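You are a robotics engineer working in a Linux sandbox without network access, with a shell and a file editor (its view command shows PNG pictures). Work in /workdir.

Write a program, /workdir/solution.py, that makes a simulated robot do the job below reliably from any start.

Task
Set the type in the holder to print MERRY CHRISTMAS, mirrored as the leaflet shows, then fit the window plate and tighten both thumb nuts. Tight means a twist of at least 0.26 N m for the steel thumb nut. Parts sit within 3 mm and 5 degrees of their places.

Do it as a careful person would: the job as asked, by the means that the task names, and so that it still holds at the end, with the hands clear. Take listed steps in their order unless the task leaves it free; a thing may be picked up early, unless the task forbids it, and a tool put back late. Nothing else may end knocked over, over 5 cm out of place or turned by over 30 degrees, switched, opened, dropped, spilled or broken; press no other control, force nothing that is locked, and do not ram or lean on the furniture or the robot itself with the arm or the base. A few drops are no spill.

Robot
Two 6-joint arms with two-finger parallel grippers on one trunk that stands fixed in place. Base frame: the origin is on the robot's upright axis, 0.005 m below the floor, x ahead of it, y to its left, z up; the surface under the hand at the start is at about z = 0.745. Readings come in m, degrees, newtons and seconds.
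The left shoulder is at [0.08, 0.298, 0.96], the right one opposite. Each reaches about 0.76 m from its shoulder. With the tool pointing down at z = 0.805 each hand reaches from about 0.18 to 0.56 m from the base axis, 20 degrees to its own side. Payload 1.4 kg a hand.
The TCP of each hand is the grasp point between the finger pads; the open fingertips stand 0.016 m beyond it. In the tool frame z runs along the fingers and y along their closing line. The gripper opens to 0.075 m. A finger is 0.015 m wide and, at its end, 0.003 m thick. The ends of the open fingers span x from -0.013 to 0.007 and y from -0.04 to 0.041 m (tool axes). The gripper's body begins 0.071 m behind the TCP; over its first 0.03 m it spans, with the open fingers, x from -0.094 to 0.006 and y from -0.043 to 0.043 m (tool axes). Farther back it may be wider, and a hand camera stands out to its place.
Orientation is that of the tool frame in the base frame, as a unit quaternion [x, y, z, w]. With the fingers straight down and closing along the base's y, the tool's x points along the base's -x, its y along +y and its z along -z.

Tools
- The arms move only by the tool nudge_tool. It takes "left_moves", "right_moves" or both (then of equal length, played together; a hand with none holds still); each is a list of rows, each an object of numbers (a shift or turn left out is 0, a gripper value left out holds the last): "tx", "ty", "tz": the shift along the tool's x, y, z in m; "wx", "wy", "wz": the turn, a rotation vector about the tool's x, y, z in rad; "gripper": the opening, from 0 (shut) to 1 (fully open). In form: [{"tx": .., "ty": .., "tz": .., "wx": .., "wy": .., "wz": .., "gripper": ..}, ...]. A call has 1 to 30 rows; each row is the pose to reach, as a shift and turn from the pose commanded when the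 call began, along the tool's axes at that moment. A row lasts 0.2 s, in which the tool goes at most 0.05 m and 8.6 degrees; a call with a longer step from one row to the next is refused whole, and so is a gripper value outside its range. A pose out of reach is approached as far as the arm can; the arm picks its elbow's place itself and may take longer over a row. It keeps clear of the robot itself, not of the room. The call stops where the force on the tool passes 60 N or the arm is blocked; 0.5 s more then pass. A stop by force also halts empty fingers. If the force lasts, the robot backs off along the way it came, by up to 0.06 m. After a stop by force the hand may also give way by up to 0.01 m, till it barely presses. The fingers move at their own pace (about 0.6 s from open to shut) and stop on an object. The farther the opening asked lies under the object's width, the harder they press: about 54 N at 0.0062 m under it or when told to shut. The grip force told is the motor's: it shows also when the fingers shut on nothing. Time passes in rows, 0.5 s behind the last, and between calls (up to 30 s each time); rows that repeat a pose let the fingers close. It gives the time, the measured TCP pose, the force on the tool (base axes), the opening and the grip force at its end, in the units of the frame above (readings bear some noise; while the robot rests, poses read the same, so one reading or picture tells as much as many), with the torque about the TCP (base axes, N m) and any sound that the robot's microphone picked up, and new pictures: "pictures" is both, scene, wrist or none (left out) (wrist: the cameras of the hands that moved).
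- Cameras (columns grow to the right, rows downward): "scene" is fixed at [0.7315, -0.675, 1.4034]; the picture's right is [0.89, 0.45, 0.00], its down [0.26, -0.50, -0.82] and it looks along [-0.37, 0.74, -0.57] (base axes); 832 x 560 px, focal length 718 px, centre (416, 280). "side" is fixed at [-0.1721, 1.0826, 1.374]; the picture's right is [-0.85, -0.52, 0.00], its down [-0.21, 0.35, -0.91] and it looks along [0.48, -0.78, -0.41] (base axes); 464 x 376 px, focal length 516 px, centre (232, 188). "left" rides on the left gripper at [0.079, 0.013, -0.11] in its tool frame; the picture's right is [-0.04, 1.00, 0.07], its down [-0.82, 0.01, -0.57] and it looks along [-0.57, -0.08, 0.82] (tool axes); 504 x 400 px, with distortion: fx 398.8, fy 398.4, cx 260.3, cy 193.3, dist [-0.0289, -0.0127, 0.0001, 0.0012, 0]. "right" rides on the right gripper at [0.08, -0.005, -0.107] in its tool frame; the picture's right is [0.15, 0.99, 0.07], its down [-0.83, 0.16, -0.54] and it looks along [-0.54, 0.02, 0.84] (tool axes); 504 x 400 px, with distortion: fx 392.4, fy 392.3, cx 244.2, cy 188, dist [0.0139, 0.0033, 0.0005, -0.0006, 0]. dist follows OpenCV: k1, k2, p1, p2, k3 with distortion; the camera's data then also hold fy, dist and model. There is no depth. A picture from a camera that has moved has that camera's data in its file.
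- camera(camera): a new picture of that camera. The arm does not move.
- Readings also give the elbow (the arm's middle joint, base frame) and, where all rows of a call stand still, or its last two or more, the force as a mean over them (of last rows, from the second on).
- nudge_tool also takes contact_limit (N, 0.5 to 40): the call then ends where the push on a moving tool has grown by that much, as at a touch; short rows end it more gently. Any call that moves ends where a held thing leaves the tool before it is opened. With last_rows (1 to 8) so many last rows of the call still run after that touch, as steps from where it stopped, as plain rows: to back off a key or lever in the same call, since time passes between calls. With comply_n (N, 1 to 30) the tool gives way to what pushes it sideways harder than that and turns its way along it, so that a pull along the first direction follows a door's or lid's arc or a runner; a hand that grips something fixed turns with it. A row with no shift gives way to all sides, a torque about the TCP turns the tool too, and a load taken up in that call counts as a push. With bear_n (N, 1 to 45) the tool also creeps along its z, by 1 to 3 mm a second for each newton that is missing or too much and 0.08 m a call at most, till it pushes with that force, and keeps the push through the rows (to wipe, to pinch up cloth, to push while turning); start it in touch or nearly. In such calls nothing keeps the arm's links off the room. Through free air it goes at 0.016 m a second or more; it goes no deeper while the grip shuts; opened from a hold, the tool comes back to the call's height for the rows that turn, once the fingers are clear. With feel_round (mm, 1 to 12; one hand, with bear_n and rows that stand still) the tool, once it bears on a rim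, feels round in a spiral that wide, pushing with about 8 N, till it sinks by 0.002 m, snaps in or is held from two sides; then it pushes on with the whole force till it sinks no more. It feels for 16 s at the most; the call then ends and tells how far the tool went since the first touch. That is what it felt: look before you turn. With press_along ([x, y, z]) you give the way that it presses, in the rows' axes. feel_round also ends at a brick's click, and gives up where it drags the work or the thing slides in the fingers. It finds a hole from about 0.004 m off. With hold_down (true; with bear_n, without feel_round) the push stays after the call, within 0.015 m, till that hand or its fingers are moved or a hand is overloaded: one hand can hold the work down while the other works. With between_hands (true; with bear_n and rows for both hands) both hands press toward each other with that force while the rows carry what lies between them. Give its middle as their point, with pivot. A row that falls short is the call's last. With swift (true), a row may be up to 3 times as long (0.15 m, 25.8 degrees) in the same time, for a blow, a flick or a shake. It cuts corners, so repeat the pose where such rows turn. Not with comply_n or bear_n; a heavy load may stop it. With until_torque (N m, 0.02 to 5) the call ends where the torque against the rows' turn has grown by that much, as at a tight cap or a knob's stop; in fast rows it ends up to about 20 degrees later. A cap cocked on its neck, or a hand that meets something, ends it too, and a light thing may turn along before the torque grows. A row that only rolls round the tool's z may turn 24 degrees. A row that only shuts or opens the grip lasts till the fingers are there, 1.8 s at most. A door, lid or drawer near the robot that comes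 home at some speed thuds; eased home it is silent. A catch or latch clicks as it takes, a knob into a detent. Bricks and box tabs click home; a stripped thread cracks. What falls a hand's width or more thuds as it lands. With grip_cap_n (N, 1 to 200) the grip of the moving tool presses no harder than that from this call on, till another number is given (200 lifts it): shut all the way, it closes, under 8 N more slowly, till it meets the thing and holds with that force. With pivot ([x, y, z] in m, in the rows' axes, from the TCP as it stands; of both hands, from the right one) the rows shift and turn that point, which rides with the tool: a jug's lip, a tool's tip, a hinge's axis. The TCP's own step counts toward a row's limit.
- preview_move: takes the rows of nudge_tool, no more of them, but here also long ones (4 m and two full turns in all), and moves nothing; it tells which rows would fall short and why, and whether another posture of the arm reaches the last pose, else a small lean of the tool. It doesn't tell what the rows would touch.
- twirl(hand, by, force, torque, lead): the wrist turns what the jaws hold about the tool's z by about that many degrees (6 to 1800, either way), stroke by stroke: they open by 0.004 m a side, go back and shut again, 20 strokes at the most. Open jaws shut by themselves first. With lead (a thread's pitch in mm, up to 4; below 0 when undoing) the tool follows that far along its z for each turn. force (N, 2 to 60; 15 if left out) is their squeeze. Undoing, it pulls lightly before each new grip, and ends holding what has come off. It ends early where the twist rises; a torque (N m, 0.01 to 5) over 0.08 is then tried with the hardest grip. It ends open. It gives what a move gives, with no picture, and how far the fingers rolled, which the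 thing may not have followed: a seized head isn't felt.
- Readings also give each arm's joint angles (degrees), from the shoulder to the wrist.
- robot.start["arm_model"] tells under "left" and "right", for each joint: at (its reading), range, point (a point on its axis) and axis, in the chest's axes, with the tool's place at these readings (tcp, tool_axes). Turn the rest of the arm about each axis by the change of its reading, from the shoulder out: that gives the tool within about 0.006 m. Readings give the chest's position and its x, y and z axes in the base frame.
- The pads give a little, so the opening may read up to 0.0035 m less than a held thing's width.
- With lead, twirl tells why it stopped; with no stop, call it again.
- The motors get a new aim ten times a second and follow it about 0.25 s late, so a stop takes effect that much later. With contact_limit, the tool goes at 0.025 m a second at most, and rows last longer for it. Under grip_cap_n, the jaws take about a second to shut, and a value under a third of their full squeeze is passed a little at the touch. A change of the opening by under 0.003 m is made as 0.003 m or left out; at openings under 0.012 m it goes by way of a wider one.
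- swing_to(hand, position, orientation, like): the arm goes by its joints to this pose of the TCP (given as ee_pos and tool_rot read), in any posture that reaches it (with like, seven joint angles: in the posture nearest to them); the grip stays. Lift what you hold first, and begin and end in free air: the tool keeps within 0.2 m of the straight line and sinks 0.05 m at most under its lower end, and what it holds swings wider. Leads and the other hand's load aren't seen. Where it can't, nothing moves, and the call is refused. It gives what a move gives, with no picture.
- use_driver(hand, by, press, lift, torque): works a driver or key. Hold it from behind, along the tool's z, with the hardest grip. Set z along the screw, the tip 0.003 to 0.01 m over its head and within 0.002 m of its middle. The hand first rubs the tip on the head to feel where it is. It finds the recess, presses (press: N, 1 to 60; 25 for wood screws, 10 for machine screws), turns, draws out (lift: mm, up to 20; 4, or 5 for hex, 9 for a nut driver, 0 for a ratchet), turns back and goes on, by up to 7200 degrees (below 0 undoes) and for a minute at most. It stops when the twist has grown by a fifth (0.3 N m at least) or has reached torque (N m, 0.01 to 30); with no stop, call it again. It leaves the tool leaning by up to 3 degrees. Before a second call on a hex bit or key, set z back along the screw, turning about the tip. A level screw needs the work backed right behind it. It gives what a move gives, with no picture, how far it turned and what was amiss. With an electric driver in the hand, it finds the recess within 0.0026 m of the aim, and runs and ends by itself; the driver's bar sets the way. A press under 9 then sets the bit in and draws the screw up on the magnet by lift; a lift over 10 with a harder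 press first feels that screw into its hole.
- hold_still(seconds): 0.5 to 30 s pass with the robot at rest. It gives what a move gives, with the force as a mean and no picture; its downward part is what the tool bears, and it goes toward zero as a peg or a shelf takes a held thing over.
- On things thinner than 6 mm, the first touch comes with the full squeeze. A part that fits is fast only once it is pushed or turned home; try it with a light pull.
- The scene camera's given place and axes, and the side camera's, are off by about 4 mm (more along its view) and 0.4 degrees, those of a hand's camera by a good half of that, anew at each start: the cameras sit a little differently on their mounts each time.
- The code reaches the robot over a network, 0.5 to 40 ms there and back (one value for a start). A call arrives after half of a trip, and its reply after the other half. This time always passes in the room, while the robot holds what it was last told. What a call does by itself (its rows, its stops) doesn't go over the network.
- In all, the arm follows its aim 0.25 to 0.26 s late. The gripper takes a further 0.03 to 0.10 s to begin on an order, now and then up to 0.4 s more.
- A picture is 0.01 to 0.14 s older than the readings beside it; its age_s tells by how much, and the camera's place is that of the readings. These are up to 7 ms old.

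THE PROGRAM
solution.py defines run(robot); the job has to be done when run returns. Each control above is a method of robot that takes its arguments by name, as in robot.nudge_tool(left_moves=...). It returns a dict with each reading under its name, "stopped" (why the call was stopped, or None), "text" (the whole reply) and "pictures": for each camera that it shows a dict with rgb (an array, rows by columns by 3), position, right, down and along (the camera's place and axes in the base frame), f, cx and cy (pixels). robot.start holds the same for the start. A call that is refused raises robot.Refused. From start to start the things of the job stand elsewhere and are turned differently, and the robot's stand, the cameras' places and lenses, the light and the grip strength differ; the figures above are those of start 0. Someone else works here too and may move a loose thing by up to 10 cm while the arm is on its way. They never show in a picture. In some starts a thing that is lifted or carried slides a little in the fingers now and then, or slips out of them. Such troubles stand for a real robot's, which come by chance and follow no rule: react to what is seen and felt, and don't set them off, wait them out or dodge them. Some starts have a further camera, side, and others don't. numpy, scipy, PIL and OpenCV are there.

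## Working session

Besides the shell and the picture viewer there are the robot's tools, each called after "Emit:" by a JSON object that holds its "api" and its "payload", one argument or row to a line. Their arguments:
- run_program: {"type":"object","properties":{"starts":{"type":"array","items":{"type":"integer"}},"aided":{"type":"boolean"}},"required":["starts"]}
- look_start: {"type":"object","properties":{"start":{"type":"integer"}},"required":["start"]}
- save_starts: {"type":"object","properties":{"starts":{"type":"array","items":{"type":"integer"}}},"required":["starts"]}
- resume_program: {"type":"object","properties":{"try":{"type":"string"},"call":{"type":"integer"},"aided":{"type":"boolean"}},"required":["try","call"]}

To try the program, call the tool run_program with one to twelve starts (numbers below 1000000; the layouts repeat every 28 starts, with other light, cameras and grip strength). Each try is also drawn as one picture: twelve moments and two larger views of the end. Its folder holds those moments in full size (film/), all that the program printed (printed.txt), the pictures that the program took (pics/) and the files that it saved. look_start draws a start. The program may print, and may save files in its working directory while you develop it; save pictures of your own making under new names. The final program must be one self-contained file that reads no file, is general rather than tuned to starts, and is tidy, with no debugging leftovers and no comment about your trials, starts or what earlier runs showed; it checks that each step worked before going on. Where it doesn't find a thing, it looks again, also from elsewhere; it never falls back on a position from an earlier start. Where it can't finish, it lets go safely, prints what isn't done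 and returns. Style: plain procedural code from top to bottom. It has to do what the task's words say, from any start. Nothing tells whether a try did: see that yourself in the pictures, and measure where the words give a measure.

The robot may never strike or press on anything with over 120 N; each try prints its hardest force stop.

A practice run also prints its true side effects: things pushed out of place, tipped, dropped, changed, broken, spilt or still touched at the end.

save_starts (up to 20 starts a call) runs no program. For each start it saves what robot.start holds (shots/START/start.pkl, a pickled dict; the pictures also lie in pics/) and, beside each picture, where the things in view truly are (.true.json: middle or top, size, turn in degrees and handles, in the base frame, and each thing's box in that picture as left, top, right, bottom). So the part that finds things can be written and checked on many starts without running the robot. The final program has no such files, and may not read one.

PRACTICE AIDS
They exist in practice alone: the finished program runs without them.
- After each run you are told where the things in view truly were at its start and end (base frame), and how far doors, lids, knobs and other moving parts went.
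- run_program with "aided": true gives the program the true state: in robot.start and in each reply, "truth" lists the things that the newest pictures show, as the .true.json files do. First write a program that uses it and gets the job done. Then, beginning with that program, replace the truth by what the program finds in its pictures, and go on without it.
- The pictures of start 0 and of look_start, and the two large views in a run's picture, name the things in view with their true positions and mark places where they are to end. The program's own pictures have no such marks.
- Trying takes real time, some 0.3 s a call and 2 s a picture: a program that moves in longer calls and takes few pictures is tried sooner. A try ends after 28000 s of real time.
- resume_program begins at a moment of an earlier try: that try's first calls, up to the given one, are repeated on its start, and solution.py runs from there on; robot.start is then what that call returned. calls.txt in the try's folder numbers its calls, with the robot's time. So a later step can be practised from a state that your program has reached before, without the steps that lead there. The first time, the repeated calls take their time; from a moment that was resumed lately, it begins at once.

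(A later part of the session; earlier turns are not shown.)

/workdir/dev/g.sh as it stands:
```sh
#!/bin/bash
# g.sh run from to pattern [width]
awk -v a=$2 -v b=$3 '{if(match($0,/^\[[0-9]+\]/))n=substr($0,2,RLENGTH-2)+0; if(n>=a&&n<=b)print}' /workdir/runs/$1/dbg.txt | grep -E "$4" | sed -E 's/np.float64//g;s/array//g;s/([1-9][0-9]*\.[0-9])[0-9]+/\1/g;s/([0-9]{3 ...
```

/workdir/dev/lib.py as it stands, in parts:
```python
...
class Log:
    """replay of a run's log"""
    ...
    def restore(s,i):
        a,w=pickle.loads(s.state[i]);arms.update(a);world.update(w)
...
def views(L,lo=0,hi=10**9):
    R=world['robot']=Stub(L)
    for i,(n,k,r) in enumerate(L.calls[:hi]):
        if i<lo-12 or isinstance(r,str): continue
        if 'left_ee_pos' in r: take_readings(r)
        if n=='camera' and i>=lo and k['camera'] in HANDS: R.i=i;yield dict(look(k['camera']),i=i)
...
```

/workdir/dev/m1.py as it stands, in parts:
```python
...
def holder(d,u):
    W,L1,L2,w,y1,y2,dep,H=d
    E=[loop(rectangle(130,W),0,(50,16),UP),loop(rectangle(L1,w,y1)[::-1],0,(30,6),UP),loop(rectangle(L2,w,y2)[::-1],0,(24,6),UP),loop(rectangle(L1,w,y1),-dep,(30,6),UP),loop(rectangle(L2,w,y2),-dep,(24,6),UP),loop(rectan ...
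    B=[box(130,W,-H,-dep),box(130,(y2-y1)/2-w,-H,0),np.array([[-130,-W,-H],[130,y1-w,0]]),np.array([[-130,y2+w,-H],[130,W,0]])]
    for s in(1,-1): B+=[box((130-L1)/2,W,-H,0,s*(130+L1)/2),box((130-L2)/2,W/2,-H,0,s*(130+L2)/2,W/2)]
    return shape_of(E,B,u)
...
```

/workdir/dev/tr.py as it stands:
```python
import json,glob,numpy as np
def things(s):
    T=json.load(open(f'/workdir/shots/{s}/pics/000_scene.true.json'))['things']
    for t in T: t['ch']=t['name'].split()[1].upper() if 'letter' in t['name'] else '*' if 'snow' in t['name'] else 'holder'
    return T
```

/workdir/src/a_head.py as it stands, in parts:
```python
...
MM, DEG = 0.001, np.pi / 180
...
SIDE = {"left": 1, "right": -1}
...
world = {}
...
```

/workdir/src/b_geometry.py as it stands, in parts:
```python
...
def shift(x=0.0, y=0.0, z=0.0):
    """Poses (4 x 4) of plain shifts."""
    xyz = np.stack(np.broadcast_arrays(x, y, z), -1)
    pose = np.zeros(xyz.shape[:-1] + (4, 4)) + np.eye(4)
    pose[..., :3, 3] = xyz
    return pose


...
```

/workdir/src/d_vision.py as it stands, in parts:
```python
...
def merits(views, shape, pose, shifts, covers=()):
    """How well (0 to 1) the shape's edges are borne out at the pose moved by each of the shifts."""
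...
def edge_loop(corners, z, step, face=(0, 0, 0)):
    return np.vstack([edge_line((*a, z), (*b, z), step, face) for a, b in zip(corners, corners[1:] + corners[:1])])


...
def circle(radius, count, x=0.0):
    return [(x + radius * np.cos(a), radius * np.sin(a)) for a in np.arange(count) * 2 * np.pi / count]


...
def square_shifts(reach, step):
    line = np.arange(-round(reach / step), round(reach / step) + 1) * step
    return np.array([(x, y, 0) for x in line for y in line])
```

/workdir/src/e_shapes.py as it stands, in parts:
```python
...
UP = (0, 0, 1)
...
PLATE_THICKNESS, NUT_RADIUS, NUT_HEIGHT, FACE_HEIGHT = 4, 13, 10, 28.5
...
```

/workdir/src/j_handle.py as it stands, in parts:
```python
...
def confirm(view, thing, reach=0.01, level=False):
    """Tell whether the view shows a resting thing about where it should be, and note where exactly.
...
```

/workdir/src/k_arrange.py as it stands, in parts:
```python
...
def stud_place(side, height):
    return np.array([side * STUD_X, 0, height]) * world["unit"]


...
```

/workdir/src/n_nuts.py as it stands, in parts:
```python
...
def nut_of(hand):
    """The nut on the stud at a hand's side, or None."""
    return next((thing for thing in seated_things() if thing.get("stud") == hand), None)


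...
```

```bash
cd /workdir; bash dev/g.sh 023_start1 0 400 "." 170 | grep -v "steer"
```

```text
[1] TAKE plate None [681 -53.0 761] right 0.71 to [450 150 748] lean 35.7
[3] confirm plate 0.67 [-0.34 2.5 -1.6 -0.07 -0.29 0.59]
[8] gripped 14.6 15.8
[11] held 0.73 [1.7 1.1 -2.5 1.2 0.51 0.96]
[15] confirm plate 0.72 [5.8 9.7 0.65 0.43 0.28 -0.26]
[15] MARK shunted
[15] TAKE plate None [455 159 750] left 0.03 to [340 -0.15 786] lean 0.51
[18] confirm plate 0.65 [2.5 -2.8 1.7 0.04 0.09 0.24]
[23] gripped 19.4 20.4
[26] held 0.58 [-2.7 -0.21 0.21 0.64 0.21 0.21]
[26] confirm holder 0.58 [2.3 -1.5 1.3 -0.21 -0.1 -0.16]
[26] plate over [0.23 -4.8 40.4 -0.84 0.69 -0.66]
[33] held 0.58 [0.21 -0.32 -0.5 -2.5 0.06 -0.1]
[33] confirm holder 0.6 [-0.69 -1.7 -0.11 -0.11 -0.06 -0.23]
[33] plate over [-2.1 0.54 29.7 2.0 0.03 0.42]
[39] held 0.59 [0.34 -0.1 -0.15 -0.84 -0.11 -0.03]
[39] confirm holder 0.61 [-0.02 0.28 0.06 -0.07 0.01 0.04]
[39] plate over [-0.06 0.05 26.8 0.66 -0.32 0.11]
[49] sight 0.72 [-0.44 0.46 -0.73 0.23 0.31 0.04]
[49] PLATE [0.61 0.33 0.49 0.47] [-0.26 -0.37 0.01 0.03 0.01 -0.]
[49] MARK plate
[51] sight 0.71 [-0.16 0.64 -0.11 0.1 0.08 0.12]
[51] type * 0.5 -0.3 -0 0.56; M 0.8 -0.5 -0 0.69; E 1.0 -0.3 -0 0.74; R 1.4 0.0 -1 0.79; R -0.3 -0.1 -2 0.82; Y -1.2 0.3 -0 0.77; * -0.9 0.0 -0 0.57; C 0.6 -0.2 -1 0.82; 
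[51] MARK plate on
[51] TAKE nut None [693 -288 753] right 0.48 to [380 -300 740] lean 40
[54] confirm nut 0.82 [1.6 -2.4 0.15 0.01 -0.63 -0.]
[58] gripped 24.5 25.7
[61] held 0.71 [-1.2 0.17 -0.02 -0.13 -0.83 0.11]
[65] confirm nut 0.69 [8.1 -0.08 0.14 0.03 -0.93 -0.]
[65] MARK shunted
[65] TAKE nut None [388 -300 745] right 0.00 to [370 -112 780] lean 0
[67] confirm nut 0.65 [-1.8 0.49 0.03 -0.08 -0.31 -0.]
[70] gripped 24.5 25.7
[73] held 0.63 [-1.6 -0.01 0.06 0.04 0.71 0.]
[73] confirm holder 0.69 [-0.55 -0.1 -1.0 -0.16 -0.05 -0.14]
[76] sinks [-1.6 -0.05 3.1]
[78] held 0.59 [1.3 -0.02 0.09 0.11 0.85 0.]
[78] confirm holder 0.68 [-1.1 2. -0. -0. -0. 0.25]
[81] sinks [0.16 1.7 5.3]
[83] held 0.61 [0.07 -0. 0.04 0.18 0.5 -0.]
[83] confirm holder 0.66 [0.67 0.13 0. 0. -0. -0.07]
[87] sinks [0.21 0.78 5.0]
[89] held 0.60 [-0. -0.13 0.06 0.07 0.55 0.]
[89] confirm holder 0.66 [-0.02 -0.58 -0. 0. -0. -0.05]
[93] sinks [0.08 -0.45 5.]
[95] held 0.63 [-0.04 -0.07 0.02 -0.01 0.16 0.]
[95] confirm holder 0.66 [0.31 0.2 -0. 0. -0. -0.08]
[100] sinks [-0.18 0.87 -0.76]
[104] confirm holder 0.62 [1.2 -0.26 0. -0. -0. -0.35]
[104] NUT right 0.52 10.2
[108] sight 0.71 [-1.3 -2.7 -0.98 0.75 -0.49 0.54]
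[108] MARK nut
[108] TAKE nut None [638 147 753] left 0.43 to [440 320 740] lean 35
[111] confirm nut 0.82 [2.0 1. 0.14 -0.21 -0.98 0.]
[116] gripped 24.7 25.7
[119] held 0.67 [-1.3 -0.17 -0.01 0.01 0. -0.01]
[123] confirm nut 0.73 [3.6 0.65 0.1 -0.22 -0.69 0.]
[123] MARK shunted
[123] TAKE nut None [443 320 745] left 0.00 to [312 105 780] lean 0
[125] confirm nut 0.66 [-0.04 0.14 0.04 -0.27 -0.26 -0.]
[128] gripped 24.5 25.7
[131] held 0.45 [-1.4 -0.96 -0.04 0.09 -0.3 0.]
[131] confirm holder 0.61 [2.0 0.73 0.97 0.06 0.37 -0.04]
[135] sinks [0.58 -0.05 2.0]
[137] held 0.41 [1.8 -0.08 0.06 0.09 0.51 0.]
[137] confirm holder 0.58 [-0.64 -1.0 0. -0. -0. -0.07]
[144] sinks [1.6 1.5 -0.57]
[148] confirm holder 0.54 [0.9 -0.08 -0. -0. -0. -1.0]
[148] NUT left 0.44 10.2
[152] sight 0.70 [1.4 1.9 -2.3 -0.42 -0.06 0.14]
[152] MARK nut
[152] MARK nuts
[153] SAID nudge_tool {'right hand out of reach, approached as far as the arm can': 'row 15 (row 15: the arm would meet the other arm; short by 0.03 m and 4.0 degrees)'}
[154] confirm holder 0.60 [-1.0 0.35 -0. -0. 0. -0.21]
[156] SAID nudge_tool {'right hand out of reach, approached as far as the arm can': 'row 1 (row 1: the arm would meet the other arm; short by 0.00 m and 1.0 degrees)'}
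[158] SAID nudge_tool {'right hand out of reach, approached as far as the arm can': 'row 1 (row 1: the arm would meet the other arm; short by 0.02 m and 3.0 degrees)'}
[159] confirm holder 0.61 [-0.78 1.1 -0. -0. 0. 0.61]
[159] NUT right 0.35 11.8
[161] confirm holder 0.58 [1.5 -3.5 -0. 0. 0. -0.49]
[164] confirm holder 0.54 [1.9 -0.01 -0. 0. 0. 0.55]
[164] NUT left 0.43 0.4
[173] stroke True -0.18 24.7 [-0.13 -7.2 -0.06] [-0.73 0.52 -3.4]
[179] stroke True -0.18 24.7 [-1.1 -8.0 -0.74] [-0.82 0.47 -3.4]
[186] stroke True -0.18 25 [-1.6 -8.0 0.09] [-0.89 0.5 -3.4]
[192] stroke True -0.18 24.7 [-2.4 -8.6 -1.2] [-0.91 0.48 -3.4]
[199] stroke True -0.19 24.7 [-2.7 -8.5 -1.2] [-0.91 0.48 -3.4]
[206] stroke True -0.17 24.7 [-3.3 -9.0 0.69] [-0.9 0.39 -3.4]
[213] stroke True -0.17 24.2 [-4.0 -10.2 0.41] [-0.9 0.37 -3.5]
[220] stroke True -0.17 24.7 [-3.2 -8.9 0.05] [-0.9 0.37 -3.5]
[227] stroke True -0.18 24.7 [-2.5 -8.4 0.72] [-0.9 0.37 -3.5]
[234] stroke True -0.18 24.7 [-3.2 -9.0 -0.5] [-0.92 0.36 -3.4]
[240] stroke True -0.17 24.7 [-3.4 -8.9 0.52] [-0.95 0.41 -3.5]
[247] stroke True -0.17 24.7 [-3.9 -9.7 -0.12] [-0.95 0.41 -3.5]
[253] stroke True -0.17 24.7 [-3.7 -9.1 -0.12] [-0.95 0.41 -3.5]
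[259] STOPPED stopped in row 14 (left hand): the held thing left the tool; the commanded pose is now the measured one
[259] SAID nudge_tool {'stopped in row 14 (left hand)': 'the held thing left the tool; the commanded pose is now the measured one'}
[259] stroke True -0.07 0 [13.7 -16.1 0.7] [-1.1 0.83 -2.1]
[264] STOPPED stopped in row 11 (left hand): the held thing left the tool; the commanded pose is now the measured one
[264] SAID nudge_tool {'stopped in row 11 (left hand)': 'the held thing left the tool; the commanded pose is now the measured one'}
[264] stroke True -0.07 0 [12.2 -8.4 1.1] [-1.3 1.5 -1.7]
[269] STOPPED stopped in row 9 (left hand): the held thing left the tool; the commanded pose is now the measured one
[269] SAID nudge_tool {'stopped in row 9 (left hand)': 'the held thing left the tool; the commanded pose is now the measured one'}
[269] stroke True -0.07 0 [7.8 -3.1 1.] [-1.2 1.5 -1.6]
[273] stroke False -0.05 20.4 [-2.9 1.6 0.42] [-1.2 1.5 -1.6]
[275] MARK down
[278] twist 0.17 -7.4 21.6 [3.1 -5.9 -0.93] [-1.4 2.1 -1.6]
[279] twist 0.14 -12.2 21.1 [3.0 -7.0 -0.98] [-1.4 2.1 -1.6]
[280] STOPPED stopped in row 3 (left hand): the held thing left the tool; the commanded pose is now the measured one
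[280] SAID nudge_tool {'stopped in row 3 (left hand)': 'the held thing left the tool; the commanded pose is now the measured one'}
[280] twist -0.07 -17.9 0 [7.6 -11.0 -4.4] [-1.3 3.0 -1.6]
[282] twist 0.01 -24.2 0 [7.3 -11.6 -4.6] [-1.2 3.0 -1.6]
[283] twist 0.04 -30.1 0 [6.8 -12.1 -4.8] [-1.2 3.0 -1.6]
[284] twist 0.05 -36.1 0 [6.2 -12.5 -5.0] [-1.2 3.0 -1.6]
[285] twist 0.04 -42.2 0 [5.8 -13.6 -4.7] [-1.2 3.0 -1.6]
[286] twist 0.02 -48.6 0 [5.1 -14.1 -4.8] [-1.2 3.0 -1.6]
[287] twist 0.06 -54.3 0 [4.7 -14.8 -4.9] [-1.2 3.0 -1.6]
[288] twist 0.06 -60.2 0 [4.4 -15.4 -5.0] [-1.2 3.0 -1.6]
[289] twist 0.05 -66.2 0 [4.0 -15.9 -4.9] [-1.2 3.0 -1.6]
[290] twist 0.05 -72.2 0 [3.5 -16.4 -4.9] [-1.2 3.0 -1.6]
[291] twist 0.04 -78.2 0 [2.9 -16.7 -4.8] [-1.2 3.0 -1.6]
[292] twist 0.03 -84.3 0 [2.3 -17.0 -4.8] [-1.2 3.0 -1.6]
[293] twist 0.05 -90.1 0 [1.5 -17.3 -5.0] [-1.2 3.0 -1.6]
[294] twist 0.03 -96.1 0 [0.93 -17.4 -5.1] [-1.2 3.2 -1.6]
[298] MARK tightened
[300] confirm holder 0.27 [-14.4 0.24 -0. -0. 0. 2.2]
[303] confirm holder 0.29 [-13.6 0.15 -0. -0. -0. 2.6]
[303] NUT right 0.19 7.6
[305] confirm holder 0.12 [6.3 8.3 -0. -0. 0. 0.07]
[308] confirm holder 0.17 [9.8 -8.6 0. 0. -0. 1.9]
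[308] NUT left 0.12 4.6
[308] Traceback (most recent call last):
 File "solution.py", line 2408, in run
 try: _run(_Rec(robot))
 ~~~~^^^^^^^^^^^^^
 File "solution.py", line 2370, in run
 tighten_nuts();print('tight')
 ~~~~~~~~~~~~^^
 File "solution.py", line 2329, in tighten_nuts
 tighten(hand)
 ~~~~~~~^^^^^^
 File "solution.py", line 2322, in tighten
 raise Unfinished(f"the {hand} thumb nut is not tight")
<run_path>.Unfinished: the left thumb nut is not tight
```

View /workdir/runs/023_start1/film.png

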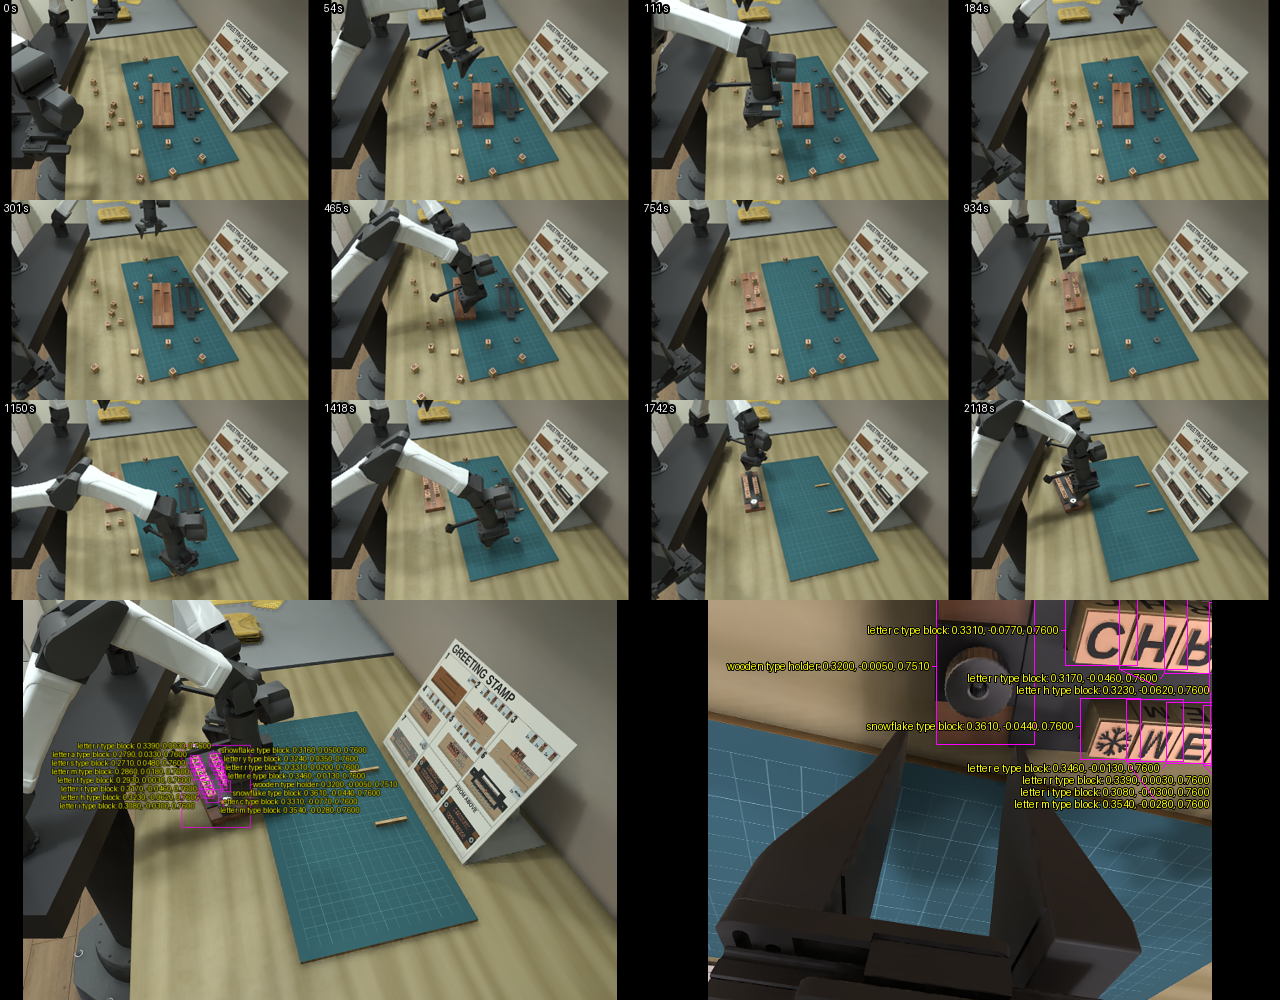

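```bash
cd /workdir/dev && cat jt.py pics.py; python jt.py 023_start1 164 187; python pics.py 023_start1 /tmp/a.png 3 0.8 148 159 161 164 300 305
```

```text
"""jt.py run lo hi : aims and readings of the moving arm"""
from lib import *
L=Log(sys.argv[1]);lo,hi=int(sys.argv[2]),int(sys.argv[3]);k0=max(k for k in L.state if k<=lo);L.restore(k0)
print({h:(arms[h]['drag']/DEG).round(2).tolist() for h in HANDS})
for i in range(k0,hi):
    n,k,r=L.calls[i]
    if isinstance(r,str) or 'left_ee_pos' not in r: continue
    take_readings(r)
    if n=='swing_to': arms[k['hand']]['command']=pose_of(k['position'],Rotation.from_quat(k['orientation']).as_matrix())
    for h in HANDS:
        if h+'_moves' in k:
            Q=[inverse(h,arms[h]['command']@displaced(np.eye(4),np.array([w[a] for a in('tx','ty','tz','wx','wy','wz')]))) for w in k[h+'_moves']]
            arms[h]['command']=forward(h,Q[-1])
            if i>=lo: print(i,h[0],len(Q),'q',(arms[h]['q']/DEG).round(1),'lastpush',((Q[-2]-arms[h]['q'])/DEG).round(1),'F',r[h+'_wrist_force'],'Tz',r[h+'_ft_torque'][2],'w',round(r[h+'_gripper_width']*1e3,1),r[h+'_finger_force'],'tip',(apply(tool(h),TIP)/MM).round(1))
"""pics.py run out cols scale call..."""
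from lib import *
L=Log(sys.argv[1]);cols,sc=int(sys.argv[3]),float(sys.argv[4]);ims=[]
ids=[]
for a in sys.argv[5:]:
    if '-' in a: lo,hi=map(int,a.split('-'));ids+=[i for i in range(lo,min(hi+1,len(L.calls))) if L.calls[i][0]=='camera']
    else: ids.append(max(i for i in range(int(a)+1) if L.calls[i][0]=='camera'))
for i in ids:
    h,p=L.pic(i);im=cv2.resize(cv2.convertScaleAbs(p['rgb'][...,::-1],alpha=1.25),None,fx=sc,fy=sc,interpolation=cv2.INTER_AREA if sc<1 else cv2.INTER_CUBIC);cv2.putText(im,f'{i} {h}',(3,14),0,0.5,(0,255,255),1);ims.append(im)
H=max(i.shape[0] for i in ims);W=max(i.shape[1] for i in ims);M=np.zeros(((len(ims)+cols-1)//cols*H,cols*W,3),np.uint8)
for k,i in enumerate(ims): M[k//cols*H:k//cols*H+i.shape[0],k%cols*W:k%cols*W+i.shape[1]]=i
cv2.imwrite(sys.argv[2],M,[cv2.IMWRITE_JPEG_QUALITY,92])
{'left': [[-0.02, -0.08, -0.0, -0.19, 0.01, 0.09], [-0.0, -0.1, 0.0, -0.0, -0.02, 0.03]], 'right': [[0.01, -0.0, 0.0, 0.11, -0.06, 0.01], [0.06, 0.09, -0.01, -0.03, 0.01, -0.05]]}
165 r 7 q [ 27.4  39.1  10.  -52.5   0.8 -29.9] lastpush [-0.5 -1.9  0.8 -0.2 -0.  -0.7] F [1.7, 0.9, -1.3] Tz -0.06 w 40.1 0.1 tip [ 374.1 -113.8  768.7]
166 r 3 q [ 27.5  39.1  10.  -51.9   0.7 -28.7] lastpush [-0.1 -0.3 -0.1  1.   0.1  1.2] F [1.5, 1.1, -0.6] Tz 0.01 w 40.1 0.0 tip [ 372.1 -115.8  768.7]
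167 r 3 q [ 27.5  39.1  10.  -52.2   1.2 -28.9] lastpush [-0.1 -0.3 -0.1  0.1 -0.4 -0.1] F [1.9, 0.8, -0.8] Tz 0.02 w 24.7 24.4 tip [ 372.3 -114.   768.7]
168 r 3 q [ 27.5  39.5  10.1 -52.5   1.  -28.9] lastpush [ 0.   3.4  1.8 -2.2 -2.5  0.2] F [-0.2, 0.2, 12.2] Tz 0.03 w 24.7 24.4 tip [ 372.1 -114.6  766.2]
169 l 15 q [-29.1  30.   26.5 -54.8   1.7  78.7] lastpush [ 0.2 -1.8  0.9 -0.9  0.   0.9] F [-2.1, 0.5, -0.5] Tz 0.08 w 40.1 0.1 tip [319.1 105.5 770.3]
170 l 3 q [-29.2  30.   26.5 -55.4   1.5  78.4] lastpush [-0.2 -0.3 -0.   0.6  0.2 -0.3] F [0.5, -0.7, 0.3] Tz 0.07 w 24.7 12.1 tip [321.2 103.9 770.3]
171 l 17 q [-39.6  35.6  16.1 -51.3  -0.1 -21.4] lastpush [ 0.6 -1.4  0.8 -0.2  1.5  4.6] F [4.3, -5.6, -2.5] Tz 0.09 w 24.7 12.2 tip [321.9  97.9 770.9]
172 l 12 q [-44.3  29.7  26.4 -55.1  -0.3 -78.2] lastpush [-0.3 -1.6  1.3 -0.9  1.9 -0.3] F [0.4, -1.1, -0.1] Tz -0.06 w 24.7 11.1 tip [317.9  98.7 770.2]
173 l 3 q [-44.3  29.8  26.4 -55.1   0.8 -77.7] lastpush [ 0.  -0.1  0.3  0.1  0.8  0.7] F [-1.5, 0.1, 0.3] Tz -0.08 w 39.6 0.1 tip [320.  101.1 770.9]
174 l 18 q [-34.4  35.8  16.2 -50.5   1.8  22.2] lastpush [-0.4 -1.7  0.6 -0.8  0.2 -4.2] F [4.3, -4.7, -2.6] Tz -0.03 w 39.6 0.1 tip [319.1 102.2 770.8]
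175 l 12 q [-29.2  30.1  26.4 -54.8   1.7  78.6] lastpush [ 0.2 -1.9  1.  -0.9  0.   1. ] F [-0.8, 0.6, -1.1] Tz 0.02 w 39.6 0.0 tip [319.2 105.4 769.8]
176 l 3 q [-29.2  30.1  26.5 -55.2   1.6  78.6] lastpush [-0.2 -0.4  0.   0.5  0.1 -0.5] F [-0.1, 0.4, -0.1] Tz 0.08 w 24.7 12.4 tip [320.8 104.2 770. ]
177 l 17 q [-39.5  35.7  16.  -51.4  -0.1 -20.8] lastpush [ 0.5 -1.5  0.9 -0.1  1.5  4. ] F [4.9, -5.0, -1.8] Tz 0.1 w 24.7 12.2 tip [322.4  97.2 770.5]
178 l 12 q [-44.5  29.8  26.5 -55.3  -0.4 -78.2] lastpush [-0.2 -1.5  1.2 -0.8  2.  -0.3] F [-0.1, -3.0, -0.9] Tz -0.04 w 24.7 12.8 tip [316.9  97.8 769.5]
179 l 3 q [-44.4  29.8  26.5 -55.2   0.7 -77.8] lastpush [ 0.1 -0.   0.2  0.1  0.9  0.8] F [0.3, 0.0, -0.2] Tz -0.06 w 39.6 0.0 tip [319.  100.3 770.3]
180 l 18 q [-34.   35.8  16.  -50.4   1.6  21.8] lastpush [-0.7 -1.7  0.8 -0.8  0.4 -3.9] F [5.4, -5.1, -2.7] Tz -0.02 w 39.6 0.0 tip [321.  102.9 771.1]
181 l 12 q [-29.2  30.1  26.3 -54.7   1.6  78.7] lastpush [ 0.2 -1.8  1.1 -1.   0.2  0.9] F [-0.3, 0.0, -1.2] Tz 0.03 w 39.6 0.1 tip [319.3 104.5 770.5]
182 l 3 q [-29.2  30.1  26.3 -54.2   1.7  77.6] lastpush [-0.1 -0.3 -0.1  1.   1.2 -1. ] F [-2.4, 1.4, -1.5] Tz 0.03 w 39.6 0.1 tip [317.5 106.5 770.5]
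183 l 3 q [-29.3  30.1  26.3 -54.8   1.5  77.8] lastpush [ 0.  -0.3 -0.   0.4  0.3  0.2] F [-2.4, 1.5, 0.0] Tz 0.01 w 25.0 13.0 tip [319.7 104.8 770.6]
184 l 17 q [-39.8  35.4  16.3 -51.4   0.  -21. ] lastpush [ 0.8 -1.3  0.6  0.   1.4  4. ] F [4.6, -5.4, -1.8] Tz 0.1 w 25.0 12.7 tip [321.   96.9 771.4]
185 l 12 q [-44.6  29.7  26.4 -55.   -0.3 -78.1] lastpush [-0.  -1.6  1.2 -0.9  1.9 -0.3] F [-1.8, -0.3, 1.5] Tz -0.08 w 25.0 12.7 tip [316.4  97.8 770.3]
186 l 3 q [-44.3  29.7  26.5 -54.9   0.7 -77.7] lastpush [ 0.  -0.1  0.2 -0.   0.9  0.8] F [-0.6, -1.0, 0.1] Tz -0.01 w 39.8 0.0 tip [318.1 100.2 770.8]
```

View /tmp/a.png

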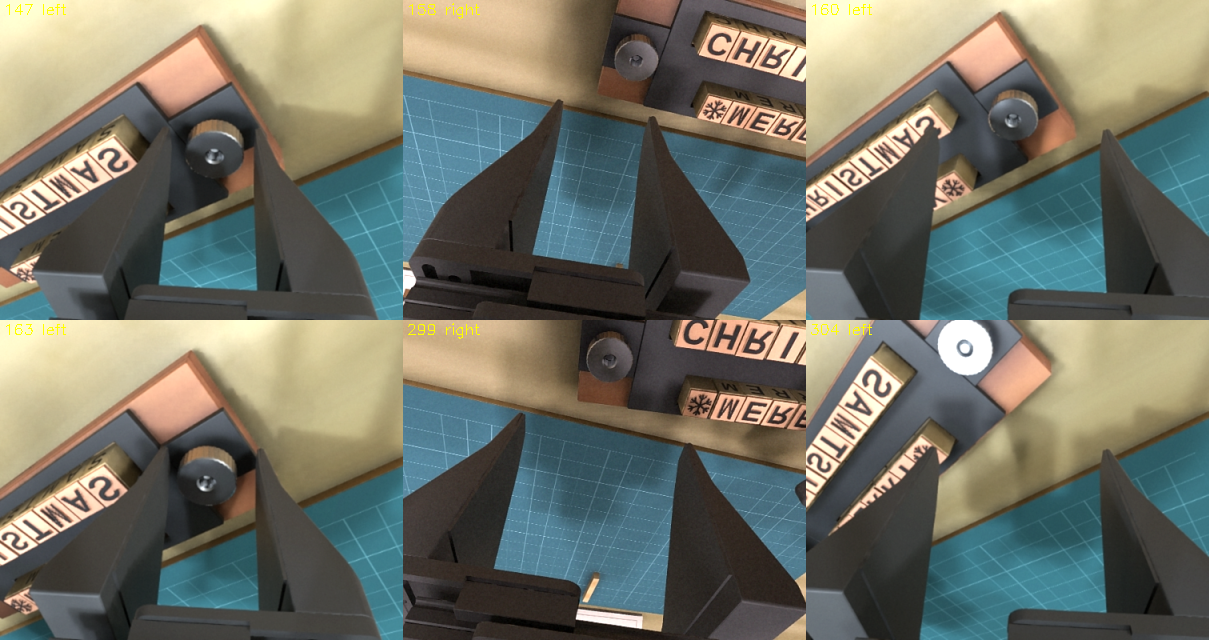

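```bash
cd /workdir/dev && cat > b4.py <<'E'
from lib import *
L=Log('023_start1')
for st,c,h in((108,104,'right'),(152,148,'left'),(152,164,'left'),(152,161,'left'),(152,159,'right')):
    L.restore(st);v=list(views(L,c-1,c))[0];holder=world['holder'];u=world['unit']
    confirm(v,holder,level=False);nut=nut_of(h)
    seat=shift(*stud_place(-SIDE[h],PLATE_THICKNESS));hs=np.arange(-0.003,0.017,0.0005)
    shifts=(square_shifts(0.001,0.0005)[:,None]+hs[:,None]*UP).reshape(-1,3)
    for sh in (nut['shape'],dict(nut['shape'],edges=np.vstack([nut['shape']['edges'],edge_loop(circle(13*u,40),0,1)]))):
        s=merits([v],sh,holder['pose']@seat,shifts);print(c,(s.reshape(-1,len(hs)).max(0)*100).round().astype(int),shifts[s.argmax()]/MM)
E
python b4.py
```

```text
  confirm holder 0.623 [ 1.54  2.66  0.07 -0.71  0.29 -0.5 ]
104 [20 24 29 32 35 36 38 38 40 38 34 32 29 27 24 22 22 22 24 29 32 41 44 48 50 51 53 53 51 42 35 29 27 26 20 16 15 17 21 23] [-1.   1.  10.5]
104 [16 20 23 24 27 27 29 29 29 30 27 26 25 23 22 23 23 24 25 27 31 41 43 49 53 55 57 56 56 49 43 41 38 34 27 21 19 19 22 24] [-0.5  1.  10. ]
  confirm holder 0.54 [-0.73 -2.02  0.31  0.14  0.18 -0.25]
148 [31 39 44 43 44 44 45 44 44 44 44 42 40 37 34 29 23 21 22 26 32 37 38 42 40 44 43 44 46 44 40 34 31 29 26 26 23 17 13 13] [-0.5 -0.5 11. ]
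148 [25 34 38 38 39 39 40 40 40 39 39 37 36 34 33 30 25 25 29 32 36 43 48 51 51 53 53 52 54 53 50 46 43 40 38 36 29 24 19 16] [-0.5 -0.5 11. ]
  confirm holder 0.549 [ 1.03 -1.28  0.55  0.11  0.23  0.11]
164 [26 33 40 42 43 43 43 43 43 42 42 40 38 36 33 29 22 20 21 19 28 34 38 40 40 41 40 41 41 40 36 32 28 26 24 19 18 17 17 15] [ 0.  -1.  -0.5]
164 [26 31 37 39 39 38 38 38 38 38 37 37 36 33 32 30 25 24 24 27 35 43 49 50 50 50 50 50 49 48 47 43 43 41 37 31 25 23 20 18] [ 0.5 -1.   9. ]
  confirm holder 0.594 [-1.09 -2.85 -0.4   0.29 -0.01 -0.01]
161 [32 33 36 36 35 36 35 35 35 34 34 34 34 33 33 32 33 34 36 37 44 50 54 56 53 52 52 49 49 52 50 48 49 46 38 37 36 36 31 27] [ 1.  -0.5  8.5]
161 [29 31 34 35 34 35 35 35 35 34 34 34 33 34 33 36 38 39 39 41 49 53 57 60 58 56 56 54 54 56 55 53 54 53 46 45 44 43 38 34] [ 1.  -0.5  8.5]
  confirm holder 0.65 [-0.9   2.78 -2.04 -0.35 -0.24  0.16]
159 [28 31 33 33 31 32 30 30 31 31 31 30 31 29 29 32 34 37 38 40 42 45 49 51 55 60 63 64 64 64 61 60 59 53 44 41 35 30 26 23] [-1.  1. 11.]
159 [28 31 32 31 30 30 30 30 30 31 30 31 32 32 33 34 33 36 38 39 42 48 51 54 55 58 62 63 63 63 61 60 59 54 48 44 39 33 29 31] [-1.   1.  11.5]
```

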